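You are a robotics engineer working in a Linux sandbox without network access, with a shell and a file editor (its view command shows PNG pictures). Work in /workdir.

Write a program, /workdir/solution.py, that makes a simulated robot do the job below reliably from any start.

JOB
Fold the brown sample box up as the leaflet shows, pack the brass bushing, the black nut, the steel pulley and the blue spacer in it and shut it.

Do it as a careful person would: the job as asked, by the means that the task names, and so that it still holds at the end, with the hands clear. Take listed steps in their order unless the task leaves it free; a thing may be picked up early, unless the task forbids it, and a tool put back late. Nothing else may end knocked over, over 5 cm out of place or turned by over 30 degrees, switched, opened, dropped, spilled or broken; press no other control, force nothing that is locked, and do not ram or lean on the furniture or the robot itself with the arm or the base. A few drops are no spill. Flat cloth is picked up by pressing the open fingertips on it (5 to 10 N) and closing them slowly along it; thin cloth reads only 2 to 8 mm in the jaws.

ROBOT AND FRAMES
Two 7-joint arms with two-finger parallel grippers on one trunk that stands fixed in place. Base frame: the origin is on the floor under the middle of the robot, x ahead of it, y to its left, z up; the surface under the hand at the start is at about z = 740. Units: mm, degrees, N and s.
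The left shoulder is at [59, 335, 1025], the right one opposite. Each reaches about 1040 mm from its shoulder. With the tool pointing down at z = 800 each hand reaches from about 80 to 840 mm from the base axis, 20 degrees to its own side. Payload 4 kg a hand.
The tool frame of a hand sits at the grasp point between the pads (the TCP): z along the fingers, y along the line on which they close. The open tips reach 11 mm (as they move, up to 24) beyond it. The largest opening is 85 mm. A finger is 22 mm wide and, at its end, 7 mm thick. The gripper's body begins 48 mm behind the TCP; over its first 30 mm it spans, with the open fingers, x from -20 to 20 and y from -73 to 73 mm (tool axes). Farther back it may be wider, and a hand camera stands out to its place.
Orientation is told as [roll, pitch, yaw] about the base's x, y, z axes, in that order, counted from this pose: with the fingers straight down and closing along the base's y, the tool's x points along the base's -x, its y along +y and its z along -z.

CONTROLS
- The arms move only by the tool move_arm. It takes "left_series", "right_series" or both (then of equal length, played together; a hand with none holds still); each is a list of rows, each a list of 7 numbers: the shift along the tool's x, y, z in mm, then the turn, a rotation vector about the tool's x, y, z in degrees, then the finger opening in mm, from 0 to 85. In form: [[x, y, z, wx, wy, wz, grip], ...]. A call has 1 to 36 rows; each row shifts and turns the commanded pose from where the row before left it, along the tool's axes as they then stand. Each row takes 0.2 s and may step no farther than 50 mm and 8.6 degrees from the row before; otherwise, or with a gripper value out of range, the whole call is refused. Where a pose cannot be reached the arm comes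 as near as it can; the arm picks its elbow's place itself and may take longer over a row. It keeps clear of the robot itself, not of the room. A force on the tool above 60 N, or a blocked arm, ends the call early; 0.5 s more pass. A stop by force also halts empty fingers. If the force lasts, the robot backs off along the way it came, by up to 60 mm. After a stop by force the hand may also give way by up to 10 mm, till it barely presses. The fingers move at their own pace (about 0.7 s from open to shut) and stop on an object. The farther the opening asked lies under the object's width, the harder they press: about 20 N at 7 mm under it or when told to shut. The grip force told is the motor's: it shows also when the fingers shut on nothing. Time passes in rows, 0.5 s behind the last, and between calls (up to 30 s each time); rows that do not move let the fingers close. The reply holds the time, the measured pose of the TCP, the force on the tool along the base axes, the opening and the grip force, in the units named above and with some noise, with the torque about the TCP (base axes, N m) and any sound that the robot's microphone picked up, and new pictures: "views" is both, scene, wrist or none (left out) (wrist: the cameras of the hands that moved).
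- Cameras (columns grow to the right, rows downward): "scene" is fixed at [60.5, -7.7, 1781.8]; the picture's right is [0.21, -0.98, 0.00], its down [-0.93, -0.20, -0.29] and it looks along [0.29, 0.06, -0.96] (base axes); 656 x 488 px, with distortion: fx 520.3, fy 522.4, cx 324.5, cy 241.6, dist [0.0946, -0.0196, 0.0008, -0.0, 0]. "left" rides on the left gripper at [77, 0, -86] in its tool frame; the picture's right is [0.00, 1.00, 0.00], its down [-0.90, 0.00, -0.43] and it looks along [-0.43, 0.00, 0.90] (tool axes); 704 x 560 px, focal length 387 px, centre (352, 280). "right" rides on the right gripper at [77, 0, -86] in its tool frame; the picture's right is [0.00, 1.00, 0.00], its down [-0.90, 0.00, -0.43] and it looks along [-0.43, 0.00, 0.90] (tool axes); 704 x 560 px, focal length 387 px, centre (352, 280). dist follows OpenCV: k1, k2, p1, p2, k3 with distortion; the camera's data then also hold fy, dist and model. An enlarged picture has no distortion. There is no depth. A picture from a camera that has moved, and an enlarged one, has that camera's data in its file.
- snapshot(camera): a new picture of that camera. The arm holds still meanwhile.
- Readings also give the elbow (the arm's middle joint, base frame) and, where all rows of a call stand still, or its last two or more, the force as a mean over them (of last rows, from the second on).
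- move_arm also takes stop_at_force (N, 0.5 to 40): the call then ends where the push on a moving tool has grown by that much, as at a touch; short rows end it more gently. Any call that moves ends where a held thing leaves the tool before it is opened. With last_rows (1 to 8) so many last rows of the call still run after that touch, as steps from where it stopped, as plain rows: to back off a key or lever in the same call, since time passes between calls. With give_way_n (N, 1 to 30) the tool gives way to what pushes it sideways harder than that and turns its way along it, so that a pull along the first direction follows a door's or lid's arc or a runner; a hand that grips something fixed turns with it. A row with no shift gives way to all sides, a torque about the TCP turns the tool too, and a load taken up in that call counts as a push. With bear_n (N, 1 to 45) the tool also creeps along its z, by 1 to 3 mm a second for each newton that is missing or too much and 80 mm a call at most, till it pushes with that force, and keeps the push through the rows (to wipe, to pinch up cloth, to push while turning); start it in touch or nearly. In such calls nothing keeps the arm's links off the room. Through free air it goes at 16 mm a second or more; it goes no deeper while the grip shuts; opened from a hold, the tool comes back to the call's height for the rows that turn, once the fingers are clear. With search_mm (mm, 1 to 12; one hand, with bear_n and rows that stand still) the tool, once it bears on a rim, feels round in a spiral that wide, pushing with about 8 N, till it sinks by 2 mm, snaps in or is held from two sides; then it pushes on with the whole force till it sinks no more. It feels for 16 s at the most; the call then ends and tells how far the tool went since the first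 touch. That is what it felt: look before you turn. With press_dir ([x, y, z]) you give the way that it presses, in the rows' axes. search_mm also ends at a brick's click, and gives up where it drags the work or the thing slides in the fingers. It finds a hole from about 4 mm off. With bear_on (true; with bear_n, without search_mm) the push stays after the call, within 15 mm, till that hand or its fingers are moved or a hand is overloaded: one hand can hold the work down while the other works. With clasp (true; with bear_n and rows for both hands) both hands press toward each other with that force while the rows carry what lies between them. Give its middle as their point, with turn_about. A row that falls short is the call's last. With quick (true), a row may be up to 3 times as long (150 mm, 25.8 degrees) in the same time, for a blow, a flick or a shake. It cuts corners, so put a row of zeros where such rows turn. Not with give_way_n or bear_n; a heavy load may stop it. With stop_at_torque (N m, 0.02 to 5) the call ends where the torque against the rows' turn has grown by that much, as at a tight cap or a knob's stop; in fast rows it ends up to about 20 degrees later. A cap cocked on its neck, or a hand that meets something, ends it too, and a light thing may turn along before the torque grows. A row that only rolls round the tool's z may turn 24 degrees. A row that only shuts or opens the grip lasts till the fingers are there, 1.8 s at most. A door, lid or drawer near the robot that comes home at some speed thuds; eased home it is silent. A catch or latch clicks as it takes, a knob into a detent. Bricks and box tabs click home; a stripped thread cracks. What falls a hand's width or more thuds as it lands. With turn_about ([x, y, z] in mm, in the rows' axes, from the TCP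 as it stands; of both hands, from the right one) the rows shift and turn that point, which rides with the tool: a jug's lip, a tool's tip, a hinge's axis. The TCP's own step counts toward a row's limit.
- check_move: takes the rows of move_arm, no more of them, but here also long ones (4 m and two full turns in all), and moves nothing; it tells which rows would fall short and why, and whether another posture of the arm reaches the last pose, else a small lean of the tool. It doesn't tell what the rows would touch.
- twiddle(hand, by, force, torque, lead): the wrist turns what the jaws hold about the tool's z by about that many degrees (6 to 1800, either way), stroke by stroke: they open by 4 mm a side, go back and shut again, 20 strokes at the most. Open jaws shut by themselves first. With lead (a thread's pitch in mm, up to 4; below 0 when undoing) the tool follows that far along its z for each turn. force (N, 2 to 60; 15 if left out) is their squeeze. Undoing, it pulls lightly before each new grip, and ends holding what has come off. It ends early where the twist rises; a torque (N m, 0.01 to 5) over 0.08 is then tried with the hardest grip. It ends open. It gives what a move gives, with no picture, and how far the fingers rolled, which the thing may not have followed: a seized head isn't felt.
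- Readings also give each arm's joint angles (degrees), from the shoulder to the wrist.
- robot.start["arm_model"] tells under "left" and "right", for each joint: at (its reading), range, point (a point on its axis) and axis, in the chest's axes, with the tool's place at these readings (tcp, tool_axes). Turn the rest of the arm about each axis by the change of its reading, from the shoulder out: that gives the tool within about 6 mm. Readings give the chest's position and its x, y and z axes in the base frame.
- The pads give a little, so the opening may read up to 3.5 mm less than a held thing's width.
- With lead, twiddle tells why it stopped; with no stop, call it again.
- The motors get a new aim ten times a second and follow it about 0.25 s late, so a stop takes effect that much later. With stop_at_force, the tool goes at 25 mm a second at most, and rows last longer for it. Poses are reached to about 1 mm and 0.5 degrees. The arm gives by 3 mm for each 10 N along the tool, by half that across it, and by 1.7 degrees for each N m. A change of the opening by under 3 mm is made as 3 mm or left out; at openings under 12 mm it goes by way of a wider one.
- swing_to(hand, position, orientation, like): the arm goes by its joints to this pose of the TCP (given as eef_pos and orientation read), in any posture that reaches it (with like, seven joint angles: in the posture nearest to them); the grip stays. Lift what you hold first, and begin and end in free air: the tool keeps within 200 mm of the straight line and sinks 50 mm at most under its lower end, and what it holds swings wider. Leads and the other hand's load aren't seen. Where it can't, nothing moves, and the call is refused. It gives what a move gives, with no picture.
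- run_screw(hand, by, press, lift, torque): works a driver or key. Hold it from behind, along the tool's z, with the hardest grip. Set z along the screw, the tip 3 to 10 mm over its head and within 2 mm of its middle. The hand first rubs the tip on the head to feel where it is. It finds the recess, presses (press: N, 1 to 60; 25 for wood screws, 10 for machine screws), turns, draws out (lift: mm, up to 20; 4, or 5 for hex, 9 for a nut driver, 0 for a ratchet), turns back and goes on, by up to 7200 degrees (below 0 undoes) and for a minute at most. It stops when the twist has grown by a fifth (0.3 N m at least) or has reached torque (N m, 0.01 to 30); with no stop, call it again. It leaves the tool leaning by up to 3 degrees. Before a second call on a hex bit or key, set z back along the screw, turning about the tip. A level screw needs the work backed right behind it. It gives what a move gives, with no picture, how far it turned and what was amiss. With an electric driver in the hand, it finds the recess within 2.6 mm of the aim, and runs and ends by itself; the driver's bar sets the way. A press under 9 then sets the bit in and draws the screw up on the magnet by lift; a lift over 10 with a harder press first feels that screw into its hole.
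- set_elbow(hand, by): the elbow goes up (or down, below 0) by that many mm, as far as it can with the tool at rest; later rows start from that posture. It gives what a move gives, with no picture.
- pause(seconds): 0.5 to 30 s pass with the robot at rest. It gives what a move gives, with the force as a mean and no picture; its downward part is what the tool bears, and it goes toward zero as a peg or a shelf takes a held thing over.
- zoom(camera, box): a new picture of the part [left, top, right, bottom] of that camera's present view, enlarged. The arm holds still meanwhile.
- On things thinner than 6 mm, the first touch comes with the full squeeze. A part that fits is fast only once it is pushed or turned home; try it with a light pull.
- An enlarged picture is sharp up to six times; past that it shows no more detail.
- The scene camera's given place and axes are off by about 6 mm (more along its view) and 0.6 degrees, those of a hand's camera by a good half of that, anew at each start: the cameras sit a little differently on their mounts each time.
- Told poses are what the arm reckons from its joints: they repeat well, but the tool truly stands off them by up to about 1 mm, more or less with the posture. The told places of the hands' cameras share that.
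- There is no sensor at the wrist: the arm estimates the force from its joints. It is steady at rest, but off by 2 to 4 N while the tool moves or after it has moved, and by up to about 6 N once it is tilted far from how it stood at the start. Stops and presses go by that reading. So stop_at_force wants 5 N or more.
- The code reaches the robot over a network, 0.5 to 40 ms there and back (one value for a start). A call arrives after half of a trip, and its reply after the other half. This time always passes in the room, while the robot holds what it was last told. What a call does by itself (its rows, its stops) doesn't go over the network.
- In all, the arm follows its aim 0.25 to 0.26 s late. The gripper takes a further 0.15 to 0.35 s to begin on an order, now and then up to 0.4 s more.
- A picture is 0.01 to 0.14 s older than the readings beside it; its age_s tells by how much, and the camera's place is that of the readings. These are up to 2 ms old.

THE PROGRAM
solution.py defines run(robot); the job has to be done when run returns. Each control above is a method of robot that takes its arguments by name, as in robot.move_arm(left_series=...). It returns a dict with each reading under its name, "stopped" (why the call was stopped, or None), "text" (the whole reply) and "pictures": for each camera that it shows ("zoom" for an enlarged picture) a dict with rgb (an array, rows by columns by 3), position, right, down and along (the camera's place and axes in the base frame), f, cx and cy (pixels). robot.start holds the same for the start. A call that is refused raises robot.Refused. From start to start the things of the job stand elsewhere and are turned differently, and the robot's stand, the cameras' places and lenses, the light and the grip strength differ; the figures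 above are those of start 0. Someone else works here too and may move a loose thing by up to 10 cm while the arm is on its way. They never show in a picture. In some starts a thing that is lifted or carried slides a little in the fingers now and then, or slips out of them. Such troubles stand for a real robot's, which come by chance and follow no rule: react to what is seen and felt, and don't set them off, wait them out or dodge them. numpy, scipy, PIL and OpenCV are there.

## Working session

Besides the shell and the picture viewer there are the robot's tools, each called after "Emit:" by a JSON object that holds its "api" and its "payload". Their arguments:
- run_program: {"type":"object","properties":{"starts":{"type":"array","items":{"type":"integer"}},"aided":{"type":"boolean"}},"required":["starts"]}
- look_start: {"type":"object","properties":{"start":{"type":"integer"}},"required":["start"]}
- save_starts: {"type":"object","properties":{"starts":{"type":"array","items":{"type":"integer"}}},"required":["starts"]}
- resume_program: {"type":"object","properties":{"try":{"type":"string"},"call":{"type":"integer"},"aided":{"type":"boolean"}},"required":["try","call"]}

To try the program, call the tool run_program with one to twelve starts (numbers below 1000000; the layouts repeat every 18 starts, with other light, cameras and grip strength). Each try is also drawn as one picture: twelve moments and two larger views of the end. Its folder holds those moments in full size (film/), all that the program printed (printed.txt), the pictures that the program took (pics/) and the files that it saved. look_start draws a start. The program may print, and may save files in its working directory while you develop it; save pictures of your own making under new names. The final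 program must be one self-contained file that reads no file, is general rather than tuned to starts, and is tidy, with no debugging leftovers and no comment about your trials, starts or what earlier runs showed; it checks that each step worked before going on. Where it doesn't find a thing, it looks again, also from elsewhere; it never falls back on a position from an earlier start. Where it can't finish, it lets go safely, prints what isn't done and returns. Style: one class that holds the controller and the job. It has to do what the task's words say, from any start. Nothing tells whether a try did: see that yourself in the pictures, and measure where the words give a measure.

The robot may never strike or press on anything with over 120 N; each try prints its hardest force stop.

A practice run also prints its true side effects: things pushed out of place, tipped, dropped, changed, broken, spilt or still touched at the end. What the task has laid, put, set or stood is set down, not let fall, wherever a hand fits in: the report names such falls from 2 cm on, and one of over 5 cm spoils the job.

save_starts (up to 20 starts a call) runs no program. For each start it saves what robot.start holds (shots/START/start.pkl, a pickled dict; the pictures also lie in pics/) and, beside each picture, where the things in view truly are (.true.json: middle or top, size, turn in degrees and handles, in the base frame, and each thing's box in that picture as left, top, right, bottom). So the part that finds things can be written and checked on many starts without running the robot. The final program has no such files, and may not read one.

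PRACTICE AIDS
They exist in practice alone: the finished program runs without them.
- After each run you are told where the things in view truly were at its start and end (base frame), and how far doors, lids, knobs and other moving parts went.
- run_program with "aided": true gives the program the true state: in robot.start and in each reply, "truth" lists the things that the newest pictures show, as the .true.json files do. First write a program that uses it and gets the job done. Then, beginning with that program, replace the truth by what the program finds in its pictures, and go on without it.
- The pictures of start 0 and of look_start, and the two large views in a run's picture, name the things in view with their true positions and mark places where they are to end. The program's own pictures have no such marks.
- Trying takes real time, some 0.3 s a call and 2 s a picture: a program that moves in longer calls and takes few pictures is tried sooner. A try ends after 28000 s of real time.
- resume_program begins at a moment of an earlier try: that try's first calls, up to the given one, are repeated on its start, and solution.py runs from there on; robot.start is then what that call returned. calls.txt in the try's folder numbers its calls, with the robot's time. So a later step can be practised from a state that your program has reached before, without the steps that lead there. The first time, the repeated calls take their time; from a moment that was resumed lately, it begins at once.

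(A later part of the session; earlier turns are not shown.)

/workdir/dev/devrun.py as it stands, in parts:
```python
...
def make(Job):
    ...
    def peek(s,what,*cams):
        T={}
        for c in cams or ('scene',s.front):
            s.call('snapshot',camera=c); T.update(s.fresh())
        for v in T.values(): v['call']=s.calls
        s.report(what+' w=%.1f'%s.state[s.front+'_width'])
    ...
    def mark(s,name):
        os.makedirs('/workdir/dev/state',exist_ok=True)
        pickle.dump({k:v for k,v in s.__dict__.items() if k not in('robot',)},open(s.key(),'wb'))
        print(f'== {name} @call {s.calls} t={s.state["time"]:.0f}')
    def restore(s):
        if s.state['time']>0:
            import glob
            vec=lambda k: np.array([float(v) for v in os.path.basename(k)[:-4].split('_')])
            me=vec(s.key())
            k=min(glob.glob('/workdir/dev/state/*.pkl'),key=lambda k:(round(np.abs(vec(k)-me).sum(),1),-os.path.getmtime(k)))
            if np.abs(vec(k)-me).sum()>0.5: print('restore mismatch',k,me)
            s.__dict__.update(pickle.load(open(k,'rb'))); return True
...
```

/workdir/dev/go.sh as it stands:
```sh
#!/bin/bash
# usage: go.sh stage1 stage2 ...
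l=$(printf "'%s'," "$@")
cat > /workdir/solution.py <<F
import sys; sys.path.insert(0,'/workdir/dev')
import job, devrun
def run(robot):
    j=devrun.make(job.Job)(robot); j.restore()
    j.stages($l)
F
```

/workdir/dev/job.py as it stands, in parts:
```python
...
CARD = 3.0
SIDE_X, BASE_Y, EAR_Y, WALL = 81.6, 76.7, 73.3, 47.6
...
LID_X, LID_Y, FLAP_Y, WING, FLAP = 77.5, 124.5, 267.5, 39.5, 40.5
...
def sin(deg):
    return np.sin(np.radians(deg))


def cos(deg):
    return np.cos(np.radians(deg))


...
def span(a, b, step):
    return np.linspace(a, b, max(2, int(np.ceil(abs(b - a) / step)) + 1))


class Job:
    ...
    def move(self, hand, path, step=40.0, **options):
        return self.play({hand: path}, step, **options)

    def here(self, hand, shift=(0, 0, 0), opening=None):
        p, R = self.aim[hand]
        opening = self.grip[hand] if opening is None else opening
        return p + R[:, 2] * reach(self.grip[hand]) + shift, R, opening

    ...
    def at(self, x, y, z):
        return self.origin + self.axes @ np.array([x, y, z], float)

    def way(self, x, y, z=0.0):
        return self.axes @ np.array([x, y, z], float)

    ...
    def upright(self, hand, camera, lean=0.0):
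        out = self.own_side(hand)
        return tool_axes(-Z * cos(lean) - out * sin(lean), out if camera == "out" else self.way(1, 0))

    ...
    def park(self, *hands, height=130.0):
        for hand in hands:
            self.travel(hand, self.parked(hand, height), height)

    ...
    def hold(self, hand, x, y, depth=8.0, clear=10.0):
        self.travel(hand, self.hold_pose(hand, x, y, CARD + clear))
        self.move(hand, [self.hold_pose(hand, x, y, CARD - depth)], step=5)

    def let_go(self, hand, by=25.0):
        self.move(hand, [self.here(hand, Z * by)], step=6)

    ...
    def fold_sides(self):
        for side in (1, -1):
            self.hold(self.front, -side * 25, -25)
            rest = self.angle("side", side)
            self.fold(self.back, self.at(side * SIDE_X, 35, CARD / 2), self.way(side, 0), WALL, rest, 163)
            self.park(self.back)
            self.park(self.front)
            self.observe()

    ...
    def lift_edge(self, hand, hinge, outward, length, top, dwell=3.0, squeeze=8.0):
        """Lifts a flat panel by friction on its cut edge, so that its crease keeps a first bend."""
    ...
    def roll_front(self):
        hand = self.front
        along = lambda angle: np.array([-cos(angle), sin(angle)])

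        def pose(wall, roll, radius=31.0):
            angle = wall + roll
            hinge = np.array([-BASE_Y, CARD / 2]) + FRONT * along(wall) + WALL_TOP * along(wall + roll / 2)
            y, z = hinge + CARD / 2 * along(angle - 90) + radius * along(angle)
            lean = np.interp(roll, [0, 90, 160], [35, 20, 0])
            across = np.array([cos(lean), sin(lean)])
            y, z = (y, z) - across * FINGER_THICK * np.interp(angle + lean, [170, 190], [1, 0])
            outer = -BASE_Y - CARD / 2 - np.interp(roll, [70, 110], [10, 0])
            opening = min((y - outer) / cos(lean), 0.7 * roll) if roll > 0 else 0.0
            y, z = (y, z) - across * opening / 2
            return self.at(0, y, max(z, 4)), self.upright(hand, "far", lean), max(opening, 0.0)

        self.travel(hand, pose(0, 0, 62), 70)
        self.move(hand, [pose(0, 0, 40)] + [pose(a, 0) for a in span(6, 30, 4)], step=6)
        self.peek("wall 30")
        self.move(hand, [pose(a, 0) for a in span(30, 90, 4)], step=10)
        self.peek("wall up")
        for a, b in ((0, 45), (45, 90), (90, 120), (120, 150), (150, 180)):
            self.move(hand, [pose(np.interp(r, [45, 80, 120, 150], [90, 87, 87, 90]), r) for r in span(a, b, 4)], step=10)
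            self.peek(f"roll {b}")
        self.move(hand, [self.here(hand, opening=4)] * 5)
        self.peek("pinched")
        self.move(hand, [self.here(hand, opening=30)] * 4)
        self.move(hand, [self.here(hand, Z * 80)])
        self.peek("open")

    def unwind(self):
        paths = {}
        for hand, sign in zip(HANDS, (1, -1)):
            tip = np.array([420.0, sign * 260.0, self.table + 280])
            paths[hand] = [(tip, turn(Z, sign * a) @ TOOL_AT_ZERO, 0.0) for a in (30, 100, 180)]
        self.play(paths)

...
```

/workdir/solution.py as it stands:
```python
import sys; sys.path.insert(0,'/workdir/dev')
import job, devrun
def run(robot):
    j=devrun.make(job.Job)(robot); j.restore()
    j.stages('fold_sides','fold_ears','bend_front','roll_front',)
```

Emit:
{"api": "resume_program", "payload": {"try": "024_start12", "call": 28, "aided": true}}

```text
start 12: the program ran to its end; ended at 335 s after 122 calls; force stops 0; side effects: sample box is still touched; picture: runs/031_start12/film.png
truly, at the start (base frame, mm): brown sample box middle [414.0, 45.0, 741.0], turned -178.0 degrees; brass bushing middle [615.0, 244.0, 750.0], turned 145.0 degrees; brown sample box inside top [414.0, 43.0, 743.0], turned -178.0 degrees; black nut middle [607.0, 132.0, 748.0], turned -98.0 degrees; steel pulley middle [294.0, -296.0, 749.0], turned -67.0 degrees; blue spacer middle [400.0, -359.0, 749.0], turned 98.0 degrees; brown sample box lid flap middle [422.0, -242.0, 741.0], turned to 0.0 degrees (shut 90.0, open 0.0); brown sample box left front ear middle [517.0, 150.0, 741.0], turned to -0.0 degrees (shut 90.0, open 0.0); brown sample box left lid wing middle [515.0, -152.0, 741.0], turned to 0.0 degrees (shut 90.0,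 open 0.0); brown sample box lid middle [419.0, -151.0, 741.0], turned to 0.0 degrees (shut 90.0, open 0.0); brown sample box inner wall middle [410.0, 200.0, 741.0], turned to 0.0 degrees (shut 90.0, open 0.0); brown sample box wall top middle [411.0, 173.0, 741.0], turned to -0.0 degrees (shut 90.0, open 0.0); brown sample box front wall middle [411.0, 146.0, 741.0], turned to -0.0 degrees (shut 90.0, open 0.0); brown sample box right lid wing middle [324.0, -157.0, 741.0], turned to 0.0 degrees (shut 90.0, open 0.0); brown sample box left side middle [520.0, 48.0, 741.0], turned to -0.0 degrees (shut 90.0, open 0.0); brown sample box back wall middle [417.0, -56.0, 741.0], turned to -0.0 degrees (shut 90.0, open 0.0)
truly, at the end (base frame, mm): brown sample box middle [428.0, 60.0, 741.0], turned -177.0 degrees; brass bushing middle [615.0, 244.0, 750.0], turned 145.0 degrees; brown sample box inside top [428.0, 58.0, 743.0], turned -177.0 degrees; black nut middle [607.0, 132.0, 748.0], turned -98.0 degrees; steel pulley middle [294.0, -296.0, 749.0], turned -67.0 degrees; brown sample box inner wall middle [424.0, 145.0, 801.0], turned to 32.7 degrees (shut 90.0, open 0.0); brown sample box right back ear middle [377.0, -13.0, 765.0], turned to 95.9 degrees (shut 90.0, open 0.0); brown sample box left back ear middle [487.0, -10.0, 767.0], turned to 91.1 degrees (shut 90.0, open 0.0); brown sample box back wall middle [432.0, -41.0, 742.0], turned to 0.2 degrees (shut 90.0, open 0.0); brown sample box right side middle [347.0, 56.0, 766.0], turned to 90.1 degrees (shut 90.0, open 0.0); brown sample box wall top middle [423.0, 165.0, 783.0], turned to 55.7 degrees (shut 90.0, open 0.0); brown sample box left side middle [511.0, 63.0, 766.0], turned to 86.9 degrees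 (shut 90.0, open 0.0); brown sample box front wall middle [424.0, 151.0, 761.0], turned to 51.9 degrees (shut 90.0, open 0.0); brown sample box right front ear middle [372.0, 131.0, 765.0], turned to 89.2 degrees (shut 90.0, open 0.0); brown sample box left front ear middle [478.0, 136.0, 767.0], turned to 89.2 degrees (shut 90.0, open 0.0); brown sample box lid middle [437.0, -136.0, 742.0], turned to -0.2 degrees (shut 90.0, open 0.0)
truly, parts that move: brown sample box lid flap turns from 90 (shut) to 0 (open) degrees: 0 at the start, 0 to 0.1 on the way, 0.1 at the end; brown sample box left front ear turns from 90 (shut) to 0 (open) degrees: -0 at the start, -31.6 to 155.9 on the way, 89.2 at the end; brown sample box left lid wing turns from 90 (shut) to 0 (open) degrees: 0 at the start, 0 to 1.4 on the way, 1.2 at the end; brown sample box lid turns from 90 (shut) to 0 (open) degrees: 0 at the start, -0.2 to 0 on the way, -0.2 at the end; brown sample box inner wall turns from 90 (shut) to 0 (open) degrees: 0 at the start, 0 to 61.8 on the way, 32.7 at the end; brown sample box wall top turns from 90 (shut) to 0 (open) degrees: -0 at the start, -0 to 97.1 on the way, 55.7 at the end; brown sample box front wall turns from 90 (shut) to 0 (open) degrees: -0 at the start, -0 to 91.3 on the way, 51.9 at the end; brown sample box right lid wing turns from 90 (shut) to 0 (open) degrees: 0 at the start, 0 to 1.4 on the way, 1.2 at the end
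ox[1.6 1.  0.7] t0 f[-1 -1 17]
  !swing 57 right sag 26 dev [15.6 11.1 26.5] err 0.9 t 4.0 [ 29.4  24.1   3.  106.5  -1.3  49.6 -24.7]
62 seen: Lfe=-14 Rfe=-27 Lw=1 Rw=1 box[-0.   0.3  1.7] t0 
== fold_ears @call 62 t=157
71 ear over: Ls=83 Rs=89 Lfe=-14 Rfe=-27 Lbe=156 Rbe=-27 box[-1.   0.3  0.7] t0 f[-1  1 18]
72 ear back: Ls=81 Rs=89 Lfe=-14 Rfe=-27 Lbe=92 Lw=1 box[-1.   0.3  0.7] t0 f[-1  1 18]
77 ear over: Ls=81 Rs=84 Lfe=-14 Rfe=-27 Lbe=91 Rbe=163 box[ 4.1 -2.6  0.7] t0 f[ 0  1 18]
78 ear back: Ls=81 Rs=83 Lfe=-14 Lbe=91 Rbe=96 Rw=1 box[ 4.1 -2.6  0.7] t0 f[ 0  1 18]
85 seen: Lfe=-14 Rfe=-27 Lw=1 Rw=1 box[ 0.  -0.3  1.7] t0 
94 ear over: Ls=83 Rs=83 Lfe=156 Rfe=-27 Lbe=91 Rbe=96 box[ 0.  -0.3  0.7] t0 b[-3 -2 18]
95 ear back: Ls=83 Rs=83 Lfe=92 Rfe=-27 Lbe=91 Rbe=96 box[ 0.  -0.3  0.7] t0 b[-3 -2 18]
100 ear over: Ls=83 Rs=85 Lfe=92 Rfe=158 Lbe=91 Rbe=96 box[ 1.  -0.3  0.7] t0 b[-2 -1 17]
101 ear back: Ls=83 Rs=85 Lfe=92 Rfe=94 Lbe=91 Rbe=96 box[ 1.  -0.3  0.7] t0 b[-1 -1 17]
108 seen: Lfe=92 Rfe=94 Lw=1 Rw=1 box[ 0.3 -0.3  1.7] t0 
== bend_front @call 108 t=269
117 lifted: Ls=83 Rs=85 Lfe=91 Rfe=93 Lbe=91 Rbe=96 fw=21 wt=25 iw=14 box[0.3 0.7 0.7] t0 f[-2  4  3] b[-3 -4 22]
119 released: Ls=83 Rs=85 Lfe=91 Rfe=93 Lbe=91 Rbe=96 fw=8 wt=10 box[ 0.3 -0.3  0.7] t0 b[-3 -3 22]
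== roll_front @call 119 t=298
  !swing 121 left sag 14 dev [35.   7.4 14.4] err 0.6 t 8.6 [ -3.   36.   22.  121.7 -57.9  57.2  67.2]
125 wall 30 w=0.0: Ls=83 Rs=85 Lfe=91 Rfe=93 Lbe=91 Rbe=96 fw=25 wt=18 iw=6 box[ 0.3 -0.3  0.7] t0 b[-3 -3 22]
128 wall up w=0.0: Ls=83 Rs=85 Lfe=91 Rfe=93 Lbe=91 Rbe=96 fw=79 wt=18 iw=6 box[ 1.3 -0.3  0.7] t0 b[-3 -3 22]
131 roll 45 w=32.1: Ls=83 Rs=85 Lfe=93 Rfe=96 Lbe=91 Rbe=96 fw=91 wt=28 iw=11 box[ 1.3 -0.3  0.7] t0 f[0 2 4] b[-3 -2 22]
134 roll 90 w=42.0: Ls=84 Rs=85 Lfe=99 Lbe=91 Rbe=96 fw=91 wt=60 iw=13 box[ 1.3 -0.3  0.7] t0 f[-1  2  6] b[-3 -3 22]
137 roll 120 w=34.5: Ls=86 Rs=86 Lfe=97 Lbe=91 Rbe=96 fw=91 wt=64 iw=44 box[ 1.3 -0.3  0.7] t0 f[0 0 7] b[-3 -2 22]
140 roll 150 w=26.4: Ls=90 Rs=90 Lfe=93 Lbe=91 Rbe=96 fw=91 wt=95 iw=44 box[ 1.3 -0.3  0.7] t0 f[-2  0  7] b[-2 -2 22]
143 roll 180 w=18.9: Ls=90 Rs=90 Lfe=90 Lbe=91 Rbe=96 fw=89 wt=97 iw=61 box[ 1.3 -0.3  0.7] t0 f[ 0 -3 12] b[-2 -2 22]
146 pinched w=18.3: Ls=90 Rs=90 Lfe=90 Lbe=91 Rbe=96 fw=89 wt=97 iw=62 box[ 1.3 -0.3  0.7] t0 f[-1 -2 13] b[-2 -2 22]
150 open w=30.3: Ls=87 Rs=90 Lfe=89 Rfe=89 Lbe=91 Rbe=96 fw=52 wt=56 iw=33 box[ 1.4 -1.3  0.7] t0 b[-2 -1 21]
== end @call 150 t=335
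```

```bash
cd /workdir; python - <<'E'
s=open('dev/job.py').read()
old=s[s.index("        for a, b in ((0, 45)"):s.index("        self.move(hand, [self.here(hand, opening=30)] * 4)")]
new='''        self.move(hand, [pose(np.interp(r, [45, 80, 120, 150], [90, 88, 88, 90]), r) for r in span(0, 160, 4)], step=10)
        self.peek("rolled")
        R = self.upright(hand, "far")
        pinch = lambda z, opening: (self.at(0, -BASE_Y - CARD / 2 + max(opening, 10) / 2, z), R, opening)
        for z, opening in ((24, 17), (27, 13), (28, 9), (28, 4), (24, 4), (19, 4)):
            self.move(hand, [pinch(z, opening)] * 2, step=3)
            self.peek(f"pinch {z} {opening}")
'''
s=s.replace(old,new)
s=s.replace("WALL, rest, 163)","WALL, rest, 164)")
open('dev/job.py','w').write(s)
E
dev/go.sh roll_front; grep -v "^ *!swing" runs/031_start12/printed.txt | head -12; grep -c swing runs/031_start12/printed.txt;  grep swing runs/031_start12/printed.txt
```

```text
== fold_sides @call 28 t=70
37 folded: Ls=148 Rs=16 Lfe=-32 Lbe=-32 box[-0.3 -0.   0.7] t0 f[-4  0 17] b[ 3  0 14]
38 back: Ls=86 Rs=16 Lfe=-14 Lbe=-14 box[-0.3 -0.   0.7] t0 f[-4  0 17]
45 seen: Lfe=-14 Lbe=-14 Lw=1 Rw=1 box[-0.3 -0.   1.7] t0 
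54 folded: Ls=86 Rs=154 Lfe=-14 Rfe=-55 Lbe=-14 Rbe=-55 box[1.6 1.  0.7] t0 f[-1 -1 17] b[-2 -1  9]
55 back: Ls=86 Rs=89 Lfe=-14 Rfe=-27 Lbe=-14 Rbe=-27 box[1.6 1.  0.7] t0 f[-1 -1 17]
62 seen: Lfe=-14 Rfe=-27 Lw=1 Rw=1 box[-0.   0.3  1.7] t0 
== fold_ears @call 62 t=157
71 ear over: Ls=83 Rs=89 Lfe=-14 Rfe=-27 Lbe=156 Rbe=-27 box[-1.   0.3  0.7] t0 f[-1  1 18]
72 ear back: Ls=81 Rs=89 Lfe=-14 Rfe=-27 Lbe=92 Lw=1 box[-1.   0.3  0.7] t0 f[-1  1 18]
77 ear over: Ls=81 Rs=84 Lfe=-14 Rfe=-27 Lbe=91 Rbe=163 box[ 4.1 -2.6  0.7] t0 f[ 0  1 18]
78 ear back: Ls=81 Rs=83 Lfe=-14 Lbe=91 Rbe=96 Rw=1 box[ 4.1 -2.6  0.7] t0 f[ 0  1 18]
4
  !swing 40 right sag 16 dev [19.4 11.7 16.9] err 1.0 t 3.3 [ 28.4  24.1   2.2 106.4  -1.2  49.6 -24.4]
  !swing 51 right sag 16 dev [11.8 12.1 25.4] err 0.8 t 4.4 [ 19.7  40.8 -60.1 106.8  42.   57.9 -96.8]
  !swing 57 right sag 26 dev [15.6 11.1 26.5] err 0.9 t 4.0 [ 29.4  24.1   3.  106.5  -1.3  49.6 -24.7]
  !swing 121 left sag 14 dev [35.   7.4 14.4] err 0.6 t 8.6 [ -3.   36.   22.  121.7 -57.9  57.2  67.2]
```

Emit:
{"api": "resume_program", "payload": {"try": "031_start12", "call": 119, "aided": true}}

```text
start 12: the program ran to its end; ended at 334 s after 35 calls; force stops 0; side effects: sample box is still touched; picture: runs/032_start12/film.png
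truly, at the start (base frame, mm): brown sample box middle [414.0, 45.0, 741.0], turned -178.0 degrees; brass bushing middle [615.0, 244.0, 750.0], turned 145.0 degrees; brown sample box inside top [414.0, 43.0, 743.0], turned -178.0 degrees; black nut middle [607.0, 132.0, 748.0], turned -98.0 degrees; steel pulley middle [294.0, -296.0, 749.0], turned -67.0 degrees; blue spacer middle [400.0, -359.0, 749.0], turned 98.0 degrees; brown sample box lid flap middle [422.0, -242.0, 741.0], turned to 0.0 degrees (shut 90.0, open 0.0); brown sample box left front ear middle [517.0, 150.0, 741.0], turned to -0.0 degrees (shut 90.0, open 0.0); brown sample box left lid wing middle [515.0, -152.0, 741.0], turned to 0.0 degrees (shut 90.0, open 0.0); brown sample box lid middle [419.0, -151.0, 741.0], turned to 0.0 degrees (shut 90.0, open 0.0); brown sample box inner wall middle [410.0, 200.0, 741.0], turned to 0.0 degrees (shut 90.0, open 0.0); brown sample box wall top middle [411.0, 173.0, 741.0], turned to -0.0 degrees (shut 90.0, open 0.0); brown sample box front wall middle [411.0, 146.0, 741.0], turned to -0.0 degrees (shut 90.0, open 0.0); brown sample box right lid wing middle [324.0, -157.0, 741.0], turned to 0.0 degrees (shut 90.0, open 0.0); brown sample box left side middle [520.0, 48.0, 741.0], turned to -0.0 degrees (shut 90.0, open 0.0); brown sample box back wall middle [417.0, -56.0, 741.0], turned to -0.0 degrees (shut 90.0, open 0.0)
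truly, at the end (base frame, mm): brown sample box middle [428.0, 61.0, 741.0], turned -177.0 degrees; brass bushing middle [615.0, 244.0, 750.0], turned 145.0 degrees; brown sample box inside top [428.0, 59.0, 743.0], turned -177.0 degrees; black nut middle [607.0, 132.0, 748.0], turned -98.0 degrees; steel pulley middle [294.0, -296.0, 749.0], turned -67.0 degrees; brown sample box inner wall middle [424.0, 147.0, 800.0], turned to 38.7 degrees (shut 90.0, open 0.0); brown sample box right back ear middle [377.0, -12.0, 765.0], turned to 95.9 degrees (shut 90.0, open 0.0); brown sample box left back ear middle [487.0, -9.0, 767.0], turned to 91.1 degrees (shut 90.0, open 0.0); brown sample box back wall middle [433.0, -40.0, 741.0], turned to 0.2 degrees (shut 90.0, open 0.0); brown sample box right side middle [346.0, 57.0, 766.0], turned to 90.0 degrees (shut 90.0, open 0.0); brown sample box wall top middle [423.0, 166.0, 782.0], turned to 52.2 degrees (shut 90.0, open 0.0); brown sample box left side middle [511.0, 64.0, 766.0], turned to 86.9 degrees (shut 90.0, open 0.0); brown sample box front wall middle [424.0, 152.0, 760.0], turned to 51.2 degrees (shut 90.0, open 0.0); brown sample box right front ear middle [372.0, 132.0, 766.0], turned to 89.3 degrees (shut 90.0, open 0.0); brown sample box left front ear middle [478.0, 137.0, 767.0], turned to 89.1 degrees (shut 90.0, open 0.0); brown sample box lid middle [437.0, -135.0, 742.0], turned to -0.2 degrees (shut 90.0, open 0.0)
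truly, parts that move: brown sample box lid flap turns from 90 (shut) to 0 (open) degrees: 0 at the start, 0 to 0.1 on the way, 0.1 at the end; brown sample box left front ear turns from 90 (shut) to 0 (open) degrees: -0 at the start, -31.6 to 155.9 on the way, 89.1 at the end; brown sample box left lid wing turns from 90 (shut) to 0 (open) degrees: 0 at the start, 0 to 1.4 on the way, 1.2 at the end; brown sample box lid turns from 90 (shut) to 0 (open) degrees: 0 at the start, -0.2 to 0 on the way, -0.2 at the end; brown sample box inner wall turns from 90 (shut) to 0 (open) degrees: 0 at the start, 0 to 69.5 on the way, 38.7 at the end; brown sample box wall top turns from 90 (shut) to 0 (open) degrees: -0 at the start, -0 to 96.4 on the way, 52.2 at the end; brown sample box front wall turns from 90 (shut) to 0 (open) degrees: -0 at the start, -0 to 90.6 on the way, 51.2 at the end; brown sample box right lid wing turns from 90 (shut) to 0 (open) degrees: 0 at the start, 0 to 1.4 on the way, 1.2 at the end
== roll_front @call 119 t=298
  !swing 121 left sag 14 dev [34.6  7.2 14.1] err 0.4 t 8.5 [ -2.6  36.1  22.3 121.4 -57.7  57.3  66.4]
125 wall 30 w=0.0: Ls=83 Rs=85 Lfe=91 Rfe=93 Lbe=91 Rbe=96 fw=26 wt=18 iw=6 box[ 0.3 -0.3  0.7] t0 b[-3 -3 22]
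128 wall up w=0.0: Ls=83 Rs=85 Lfe=91 Rfe=93 Lbe=91 Rbe=96 fw=79 wt=18 iw=6 box[ 1.3 -0.3  0.7] t0 b[-3 -2 22]
132 rolled w=21.6: Ls=90 Rs=90 Lfe=92 Lbe=91 Rbe=96 fw=90 wt=94 iw=58 box[ 1.3 -0.3  0.7] t0 f[-1  0  7] b[-2 -2 22]
135 pinch 24 17 w=19.2: Ls=90 Rs=90 Lfe=91 Lbe=91 Rbe=96 fw=89 wt=96 iw=60 box[ 1.3 -0.3  0.7] t0 b[-3 -2 22]
138 pinch 27 13 w=18.0: Ls=90 Rs=90 Lfe=90 Lbe=91 Rbe=96 fw=89 wt=96 iw=63 box[ 0.3 -0.3  1.7] t0 b[-3 -2 22]
141 pinch 28 9 w=17.7: Ls=90 Rs=90 Lfe=90 Lbe=91 Rbe=96 fw=89 wt=92 iw=68 box[ 1.4 -1.3  2.7] t1 f[ 0 -5 -2] b[-2  0 22]
144 pinch 28 4 w=17.7: Ls=90 Rs=90 Lfe=90 Lbe=91 Rbe=96 fw=89 wt=92 iw=69 box[ 1.4 -1.3  1.7] t1 f[ 0 -4 -1] b[-2  0 22]
147 pinch 24 4 w=17.1: Ls=90 Rs=90 Lfe=90 Lbe=91 Rbe=96 fw=89 wt=92 iw=69 box[ 1.4 -1.3  0.7] t0 b[-2  0 21]
150 pinch 19 4 w=17.1: Ls=90 Rs=90 Lfe=90 Lbe=91 Rbe=96 fw=89 wt=92 iw=70 box[ 1.4 -1.3  0.7] t0 f[-1 -1 13] b[-2  0 21]
154 open w=30.0: Ls=87 Rs=90 Lfe=89 Rfe=89 Lbe=91 Rbe=96 fw=51 wt=52 iw=39 box[ 1.4 -2.3  0.7] t0 b[-2  0 20]
== end @call 154 t=334
```

```bash
cd /workdir; python - <<'E'
s=open('dev/job.py').read()
old=s[s.index("        R = self.upright(hand, \"far\")\n        pinch"):s.index("    def unwind")]
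new='''
    def click_tabs(self, lean=-8.0):
        hand = self.front
        R = self.upright(hand, "far", lean)

        def pinch(z, opening, width):
            outer = np.array([-BASE_Y - CARD / 2 + (51 - z) * sin(lean), z])
            y, z = outer + np.array([cos(lean), sin(lean)]) * width / 2
            return self.at(0, y, z), R, opening

        slack = -40 * sin(lean)
        self.move(hand, [pinch(12, 26 + slack, 26 + slack)], step=3)
        self.peek("deep")
        for opening in (20, 15, 10, 3):
            self.move(hand, [pinch(12, opening + slack * (opening > 3), max(opening, 10) + slack)] * 3, step=3)
            self.peek(f"pinch {opening}")
        self.move(hand, [self.here(hand, opening=30)] * 4)
        self.move(hand, [self.here(hand, Z * 80)])
        self.peek("open")

'''
s=s.replace(old,new)
s=s.replace("for r in span(0, 160, 4)]","for r in span(0, 155, 4)]")
open('dev/job.py','w').write(s)
E
dev/go.sh roll_front click_tabs
```

```text
(no output)
```

Emit:
{"api": "resume_program", "payload": {"try": "031_start12", "call": 119, "aided": true}}

```text
start 12: the program ran to its end; ended at 335 s after 32 calls; force stops 0; side effects: sample box is still touched; picture: runs/033_start12/film.png
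truly, at the start (base frame, mm): brown sample box middle [414.0, 45.0, 741.0], turned -178.0 degrees; brass bushing middle [615.0, 244.0, 750.0], turned 145.0 degrees; brown sample box inside top [414.0, 43.0, 743.0], turned -178.0 degrees; black nut middle [607.0, 132.0, 748.0], turned -98.0 degrees; steel pulley middle [294.0, -296.0, 749.0], turned -67.0 degrees; blue spacer middle [400.0, -359.0, 749.0], turned 98.0 degrees; brown sample box lid flap middle [422.0, -242.0, 741.0], turned to 0.0 degrees (shut 90.0, open 0.0); brown sample box left front ear middle [517.0, 150.0, 741.0], turned to -0.0 degrees (shut 90.0, open 0.0); brown sample box left lid wing middle [515.0, -152.0, 741.0], turned to 0.0 degrees (shut 90.0, open 0.0); brown sample box lid middle [419.0, -151.0, 741.0], turned to 0.0 degrees (shut 90.0, open 0.0); brown sample box inner wall middle [410.0, 200.0, 741.0], turned to 0.0 degrees (shut 90.0, open 0.0); brown sample box wall top middle [411.0, 173.0, 741.0], turned to -0.0 degrees (shut 90.0, open 0.0); brown sample box front wall middle [411.0, 146.0, 741.0], turned to -0.0 degrees (shut 90.0, open 0.0); brown sample box right lid wing middle [324.0, -157.0, 741.0], turned to 0.0 degrees (shut 90.0, open 0.0); brown sample box left side middle [520.0, 48.0, 741.0], turned to -0.0 degrees (shut 90.0, open 0.0); brown sample box back wall middle [417.0, -56.0, 741.0], turned to -0.0 degrees (shut 90.0, open 0.0)
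truly, at the end (base frame, mm): brown sample box middle [428.0, 60.0, 741.0], turned -177.0 degrees; brass bushing middle [615.0, 244.0, 750.0], turned 145.0 degrees; brown sample box inside top [428.0, 58.0, 743.0], turned -177.0 degrees; black nut middle [607.0, 132.0, 748.0], turned -98.0 degrees; steel pulley middle [294.0, -296.0, 749.0], turned -67.0 degrees; brown sample box wall top middle [424.0, 134.0, 790.0], turned to 76.1 degrees (shut 90.0, open 0.0); brown sample box right back ear middle [377.0, -13.0, 765.0], turned to 96.0 degrees (shut 90.0, open 0.0); brown sample box left back ear middle [486.0, -10.0, 766.0], turned to 91.1 degrees (shut 90.0, open 0.0); brown sample box back wall middle [433.0, -41.0, 742.0], turned to 0.2 degrees (shut 90.0, open 0.0); brown sample box right side middle [346.0, 56.0, 766.0], turned to 90.1 degrees (shut 90.0, open 0.0); brown sample box inner wall middle [424.0, 130.0, 767.0], turned to 102.8 degrees (shut 90.0, open 0.0); brown sample box left side middle [510.0, 64.0, 766.0], turned to 88.5 degrees (shut 90.0, open 0.0); brown sample box front wall middle [424.0, 137.0, 766.0], turned to 89.6 degrees (shut 90.0, open 0.0); brown sample box left front ear middle [477.0, 136.0, 766.0], turned to 89.7 degrees (shut 90.0, open 0.0); brown sample box lid middle [437.0, -136.0, 742.0], turned to -0.2 degrees (shut 90.0, open 0.0); brown sample box right lid wing middle [342.0, -143.0, 742.0], turned to 1.2 degrees (shut 90.0, open 0.0)
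truly, parts that move: brown sample box lid flap turns from 90 (shut) to 0 (open) degrees: 0 at the start, 0 to 0 on the way, 0 at the end; brown sample box left front ear turns from 90 (shut) to 0 (open) degrees: -0 at the start, -0 to 93.7 on the way, 89.7 at the end; brown sample box left lid wing turns from 90 (shut) to 0 (open) degrees: 0 at the start, 0 to 0 on the way, 0 at the end; brown sample box lid turns from 90 (shut) to 0 (open) degrees: 0 at the start, -0.2 to 0 on the way, -0.2 at the end; brown sample box inner wall turns from 90 (shut) to 0 (open) degrees: 0 at the start, 0 to 107.3 on the way, 102.8 at the end; brown sample box wall top turns from 90 (shut) to 0 (open) degrees: -0 at the start, -0 to 97.2 on the way, 76.1 at the end; brown sample box front wall turns from 90 (shut) to 0 (open) degrees: -0 at the start, -0 to 90.6 on the way, 89.6 at the end; brown sample box right lid wing turns from 90 (shut) to 0 (open) degrees: 0 at the start, 0 to 1.2 on the way, 1.2 at the end
== roll_front @call 119 t=298
  !swing 121 left sag 14 dev [34.7  7.3 14.3] err 0.2 t 8.6 [ -3.   36.   22.  121.6 -57.8  57.1  67.3]
125 wall 30 w=0.0: Ls=83 Rs=85 Lfe=91 Rfe=93 Lbe=91 Rbe=96 fw=25 wt=18 iw=6 box[ 0.3 -0.3  0.7] t0 b[-3 -3 22]
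128 wall up w=0.0: Ls=83 Rs=85 Lfe=91 Rfe=93 Lbe=91 Rbe=96 fw=79 wt=18 iw=6 box[ 1.3 -0.3  0.7] t0 b[-3 -3 22]
132 rolled w=24.3: Ls=90 Rs=90 Lfe=93 Rfe=93 Lbe=91 Rbe=96 fw=91 wt=92 iw=53 box[ 1.3 -0.3  0.7] t0 f[-1  1  9] b[-2 -2 22]
== click_tabs @call 132 t=325
135 deep w=33.6: Ls=90 Rs=90 Lfe=90 Rfe=90 Lbe=91 Rbe=96 fw=89 wt=97 iw=57 box[ 1.3 -0.3  0.7] t0 f[-3  1  8] b[-2 -2 22]
138 pinch 20 w=29.1: Ls=90 Rs=90 Lfe=90 Rfe=90 Lbe=91 Rbe=96 fw=90 wt=94 iw=64 box[ 1.3 -0.3  0.7] t0 f[ 0 -2  5] b[-2 -2 22]
141 pinch 15 w=25.5: Ls=89 Rs=90 Lfe=90 Rfe=90 Lbe=91 Rbe=96 fw=90 wt=84 iw=78 box[ 1.3 -0.3  0.7] t0 f[ 1 -5  5] b[-3 -2 22]
144 pinch 10 w=20.1: Ls=89 Rs=90 Lfe=92 Rfe=92 Lbe=91 Rbe=96 fw=91 wt=73 iw=96 box[ 1.4 -1.3  0.7] t0 f[-1 -4  5] b[-2 -2 20]
147 pinch 3 w=13.2: Ls=89 Rs=90 Lfe=90 Rfe=90 Lbe=91 Rbe=96 fw=90 wt=73 iw=107 box[ 1.4 -1.3  0.7] t0 f[-1  1  6] b[-2 -2 20]
151 open w=30.0: Ls=88 Rs=90 Lfe=90 Rfe=90 Lbe=91 Rbe=96 fw=90 wt=76 iw=103 box[ 1.4 -1.3  0.7] t0 b[-2 -2 20]
== end @call 151 t=335
```

```bash
cd /workdir; python - <<'E'
s=open('dev/job.py').read()
s=s.replace('''        self.peek("open")

    def unwind''','''        self.peek("open")

    def seat_tabs(self):
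        hand = self.front
        R = self.upright(hand, "far")
        self.move(hand, [(self.at(0, -68.5, 65), R, 0.0)] * 5)
        for z in (50, 47, 44, 41):
            self.move(hand, [(self.at(0, -68.5, z), R, 0.0)], step=3)
            self.peek(f"press {z}")
        self.move(hand, [(self.at(0, -68.5, 90), R, 0.0)], step=10)
        self.peek("up")

    def unwind''')
open('dev/job.py','w').write(s)
E
dev/go.sh seat_tabs; cat runs/033_start12/calls.txt | tail -22
```

```text
130 324.8 s move_arm
131 324.8 s snapshot
132 324.8 s snapshot
133 326.3 s move_arm
134 326.4 s snapshot
135 326.4 s snapshot
136 327.7 s move_arm
137 327.7 s snapshot
138 327.8 s snapshot
139 328.9 s move_arm
140 328.9 s snapshot
141 329.0 s snapshot
142 330.1 s move_arm
143 330.1 s snapshot
144 330.1 s snapshot
145 331.5 s move_arm
146 331.5 s snapshot
147 331.5 s snapshot
148 333.7 s move_arm
149 334.8 s move_arm
150 334.8 s snapshot
151 334.8 s snapshot
```

Emit:
{"api": "resume_program", "payload": {"try": "033_start12", "call": 151, "aided": true}}

```text
start 12: the program ran to its end; ended at 342 s after 16 calls; force stops 0; side effects: sample box is still touched; picture: runs/034_start12/film.png
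truly, at the start (base frame, mm): brown sample box middle [414.0, 45.0, 741.0], turned -178.0 degrees; brass bushing middle [615.0, 244.0, 750.0], turned 145.0 degrees; brown sample box inside top [414.0, 43.0, 743.0], turned -178.0 degrees; black nut middle [607.0, 132.0, 748.0], turned -98.0 degrees; steel pulley middle [294.0, -296.0, 749.0], turned -67.0 degrees; blue spacer middle [400.0, -359.0, 749.0], turned 98.0 degrees; brown sample box lid flap middle [422.0, -242.0, 741.0], turned to 0.0 degrees (shut 90.0, open 0.0); brown sample box left front ear middle [517.0, 150.0, 741.0], turned to -0.0 degrees (shut 90.0, open 0.0); brown sample box left lid wing middle [515.0, -152.0, 741.0], turned to 0.0 degrees (shut 90.0, open 0.0); brown sample box lid middle [419.0, -151.0, 741.0], turned to 0.0 degrees (shut 90.0, open 0.0); brown sample box inner wall middle [410.0, 200.0, 741.0], turned to 0.0 degrees (shut 90.0, open 0.0); brown sample box wall top middle [411.0, 173.0, 741.0], turned to -0.0 degrees (shut 90.0, open 0.0); brown sample box front wall middle [411.0, 146.0, 741.0], turned to -0.0 degrees (shut 90.0, open 0.0); brown sample box right lid wing middle [324.0, -157.0, 741.0], turned to 0.0 degrees (shut 90.0, open 0.0); brown sample box left side middle [520.0, 48.0, 741.0], turned to -0.0 degrees (shut 90.0, open 0.0); brown sample box back wall middle [417.0, -56.0, 741.0], turned to -0.0 degrees (shut 90.0, open 0.0)
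truly, at the end (base frame, mm): brown sample box middle [428.0, 61.0, 741.0], turned -177.0 degrees; brass bushing middle [615.0, 244.0, 750.0], turned 145.0 degrees; brown sample box inside top [428.0, 59.0, 743.0], turned -177.0 degrees; black nut middle [607.0, 132.0, 748.0], turned -98.0 degrees; steel pulley middle [294.0, -296.0, 749.0], turned -67.0 degrees; brown sample box wall top middle [424.0, 134.0, 790.0], turned to 81.3 degrees (shut 90.0, open 0.0); brown sample box right back ear middle [377.0, -12.0, 765.0], turned to 95.9 degrees (shut 90.0, open 0.0); brown sample box left back ear middle [486.0, -9.0, 766.0], turned to 91.1 degrees (shut 90.0, open 0.0); brown sample box back wall middle [433.0, -40.0, 742.0], turned to 0.2 degrees (shut 90.0, open 0.0); brown sample box right side middle [346.0, 57.0, 766.0], turned to 90.1 degrees (shut 90.0, open 0.0); brown sample box left side middle [510.0, 65.0, 766.0], turned to 88.8 degrees (shut 90.0, open 0.0); brown sample box inner wall middle [424.0, 130.0, 767.0], turned to 97.7 degrees (shut 90.0, open 0.0); brown sample box front wall middle [424.0, 137.0, 766.0], turned to 89.5 degrees (shut 90.0, open 0.0); brown sample box left front ear middle [477.0, 137.0, 766.0], turned to 89.6 degrees (shut 90.0, open 0.0); brown sample box lid middle [437.0, -135.0, 742.0], turned to -0.2 degrees (shut 90.0, open 0.0); brown sample box right lid wing middle [342.0, -143.0, 742.0], turned to 1.1 degrees (shut 90.0, open 0.0)
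truly, parts that move: brown sample box lid flap turns from 90 (shut) to 0 (open) degrees: 0 at the start, 0 to 0 on the way, 0 at the end; brown sample box left front ear turns from 90 (shut) to 0 (open) degrees: -0 at the start, -0 to 93.7 on the way, 89.6 at the end; brown sample box left lid wing turns from 90 (shut) to 0 (open) degrees: 0 at the start, 0 to 0 on the way, 0 at the end; brown sample box lid turns from 90 (shut) to 0 (open) degrees: 0 at the start, -0.2 to 0 on the way, -0.2 at the end; brown sample box inner wall turns from 90 (shut) to 0 (open) degrees: 0 at the start, 0 to 107.3 on the way, 97.7 at the end; brown sample box wall top turns from 90 (shut) to 0 (open) degrees: -0 at the start, -0 to 97.2 on the way, 81.3 at the end; brown sample box front wall turns from 90 (shut) to 0 (open) degrees: -0 at the start, -0 to 90.6 on the way, 89.5 at the end; brown sample box right lid wing turns from 90 (shut) to 0 (open) degrees: 0 at the start, 0 to 1.1 on the way, 1.1 at the end
== seat_tabs @call 151 t=335
155 press 50 w=0.0: Ls=89 Rs=90 Lfe=90 Rfe=90 Lbe=91 Rbe=96 fw=90 wt=78 iw=101 box[ 1.4 -1.3  0.7] t0 f[-2 -1  5] b[-2 -2 20]
  !156  heard: click, click
158 press 47 w=0.0: Ls=89 Rs=90 Lfe=90 Rfe=90 Lbe=91 Rbe=96 fw=90 wt=81 iw=98 box[ 1.4 -1.3  0.7] t0 f[-2 -1  8] b[-2 -2 20]
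161 press 44 w=0.0: Ls=89 Rs=90 Lfe=90 Rfe=90 Lbe=91 Rbe=96 fw=90 wt=81 iw=98 box[ 1.4 -1.3  0.7] t0 f[-1 -3  8] b[-2 -1 20]
164 press 41 w=0.0: Ls=89 Rs=90 Lfe=90 Rfe=90 Lbe=91 Rbe=96 fw=90 wt=81 iw=98 box[ 1.4 -1.3  0.7] t0 f[-1 -5 10] b[-2 -1 20]
167 up w=0.0: Ls=89 Rs=90 Lfe=90 Rfe=90 Lbe=91 Rbe=96 fw=90 wt=81 iw=98 box[ 1.4 -2.3  0.7] t0 b[-2 -1 20]
== end @call 167 t=342
```

```bash
cd /workdir
cat > solution.py <<'E'
import sys; sys.path.insert(0,'/workdir/dev')
import job, devrun, lib, pickle
from job import *
def run(robot):
    j=devrun.make(job.Job)(robot); j.restore()
    s=j
    s.mark('a')
    s.park(s.back); s.park(s.front); s.observe()
    s.mark('b')
    for side,sq in ((1,11),(-1,14)):
        s.hold(s.front, -side * 15, 165, depth=14)
        s.lift_edge(s.back, s.at(side * LID_X, 215, CARD / 2), s.way(side, 0), WING, 50, squeeze=sq)
        s.park(s.back)
        s.let_go(s.front)
    s.park(s.front)
    s.observe()
    s.mark('c')
E
```

```text
(no output)
```

Emit:
{"api": "resume_program", "payload": {"try": "034_start12", "call": 167, "aided": true}}

```text
start 12: the program crashed; ended at 355 s after 9 calls; force stops 0; side effects: none; picture: runs/035_start12/film.png
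truly, at the start (base frame, mm): brown sample box middle [414.0, 45.0, 741.0], turned -178.0 degrees; brass bushing middle [615.0, 244.0, 750.0], turned 145.0 degrees; brown sample box inside top [414.0, 43.0, 743.0], turned -178.0 degrees; black nut middle [607.0, 132.0, 748.0], turned -98.0 degrees; steel pulley middle [294.0, -296.0, 749.0], turned -67.0 degrees; blue spacer middle [400.0, -359.0, 749.0], turned 98.0 degrees; brown sample box lid flap middle [422.0, -242.0, 741.0], turned to 0.0 degrees (shut 90.0, open 0.0); brown sample box left front ear middle [517.0, 150.0, 741.0], turned to -0.0 degrees (shut 90.0, open 0.0); brown sample box left lid wing middle [515.0, -152.0, 741.0], turned to 0.0 degrees (shut 90.0, open 0.0); brown sample box lid middle [419.0, -151.0, 741.0], turned to 0.0 degrees (shut 90.0, open 0.0); brown sample box inner wall middle [410.0, 200.0, 741.0], turned to 0.0 degrees (shut 90.0, open 0.0); brown sample box wall top middle [411.0, 173.0, 741.0], turned to -0.0 degrees (shut 90.0, open 0.0); brown sample box front wall middle [411.0, 146.0, 741.0], turned to -0.0 degrees (shut 90.0, open 0.0); brown sample box right lid wing middle [324.0, -157.0, 741.0], turned to 0.0 degrees (shut 90.0, open 0.0); brown sample box left side middle [520.0, 48.0, 741.0], turned to -0.0 degrees (shut 90.0, open 0.0); brown sample box back wall middle [417.0, -56.0, 741.0], turned to -0.0 degrees (shut 90.0, open 0.0)
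truly, at the end (base frame, mm): brown sample box middle [427.0, 60.0, 741.0], turned -177.0 degrees; brass bushing middle [615.0, 244.0, 750.0], turned 145.0 degrees; brown sample box inside top [427.0, 58.0, 743.0], turned -177.0 degrees; black nut middle [607.0, 132.0, 748.0], turned -98.0 degrees; steel pulley middle [294.0, -296.0, 749.0], turned -67.0 degrees; blue spacer middle [400.0, -359.0, 749.0], turned 98.0 degrees; brown sample box lid middle [437.0, -136.0, 742.0], turned to -0.1 degrees (shut 90.0, open 0.0); brown sample box wall top middle [424.0, 134.0, 790.0], turned to 81.3 degrees (shut 90.0, open 0.0); brown sample box front wall middle [423.0, 137.0, 766.0], turned to 89.5 degrees (shut 90.0, open 0.0); brown sample box inner wall middle [424.0, 130.0, 767.0], turned to 97.7 degrees (shut 90.0, open 0.0); brown sample box lid flap middle [441.0, -227.0, 742.0], turned to 0.1 degrees (shut 90.0, open 0.0); brown sample box right lid wing middle [342.0, -144.0, 742.0], turned to 1.1 degrees (shut 90.0, open 0.0); brown sample box left front ear middle [476.0, 136.0, 766.0], turned to 89.6 degrees (shut 90.0, open 0.0); brown sample box left lid wing middle [532.0, -134.0, 742.0], turned to 1.1 degrees (shut 90.0, open 0.0); brown sample box back wall middle [432.0, -41.0, 742.0], turned to 0.1 degrees (shut 90.0, open 0.0); brown sample box left back ear middle [486.0, -10.0, 766.0], turned to 91.1 degrees (shut 90.0, open 0.0)
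truly, parts that move: brown sample box lid flap turns from 90 (shut) to 0 (open) degrees: 0 at the start, 0 to 0.1 on the way, 0.1 at the end; brown sample box left front ear turns from 90 (shut) to 0 (open) degrees: -0 at the start, -0 to 89.7 on the way, 89.6 at the end; brown sample box left lid wing turns from 90 (shut) to 0 (open) degrees: 0 at the start, 0 to 1.1 on the way, 1.1 at the end; brown sample box lid turns from 90 (shut) to 0 (open) degrees: 0 at the start, -0.2 to 0 on the way, -0.1 at the end; brown sample box inner wall turns from 90 (shut) to 0 (open) degrees: 0 at the start, 0 to 102.8 on the way, 97.7 at the end; brown sample box wall top turns from 90 (shut) to 0 (open) degrees: -0 at the start, -0 to 81.3 on the way, 81.3 at the end; brown sample box front wall turns from 90 (shut) to 0 (open) degrees: -0 at the start, -0 to 89.6 on the way, 89.5 at the end; brown sample box right lid wing turns from 90 (shut) to 0 (open) degrees: 0 at the start, 0 to 1.2 on the way, 1.1 at the end
== a @call 167 t=342
174 seen: Ls=89 Lfe=90 Lbe=91 Rbe=96 fw=90 wt=81 iw=98 Rw=1 box[-0.1  0.2  0.7] t0 
== b @call 174 t=354
Traceback (most recent call last):
  File "solution.py", line 11, in run
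    s.hold(s.front, -side * 15, 165, depth=14)
    ~~~~~~^^^^^^^^^^^^^^^^^^^^^^^^^^^^^^^^^^^^
  File "/workdir/dev/job.py", line 193, in hold
    self.travel(hand, self.hold_pose(hand, x, y, CARD + clear))
    ~~~~~~~~~~~^^^^^^^^^^^^^^^^^^^^^^^^^^^^^^^^^^^^^^^^^^^^^^^^
  File "/workdir/dev/job.py", line 178, in travel
    self.swing(hand, tip - R[:, 2] * reach(opening), R)
    ~~~~~~~~~~^^^^^^^^^^^^^^^^^^^^^^^^^^^^^^^^^^^^^^^^^
  File "/workdir/dev/devrun.py", line 21, in swing
    q0=np.array(s.state[hand+'_joint angles']); t0=s.state['time']; Job.swing(s,hand,p,R); q1=np.array(s.state[hand+'_joint angles'])
                                                                    ~~~~~~~~~^^^^^^^^^^^^
  File "/workdir/dev/job.py", line 148, in swing
    self.call("swing_to", hand=hand, position=p.tolist(), orientation=angles.tolist(),
    ~~~~~~~~~^^^^^^^^^^^^^^^^^^^^^^^^^^^^^^^^^^^^^^^^^^^^^^^^^^^^^^^^^^^^^^^^^^^^^^^^^
  File "/workdir/dev/devrun.py", line 9, in call
    r=Job.call(s,name,**kw); s.calls+=1
  File "/workdir/dev/job.py", line 65, in call
    reply = getattr(self.robot, name)(**arguments)
Refused: it found no way there; nothing moved
```

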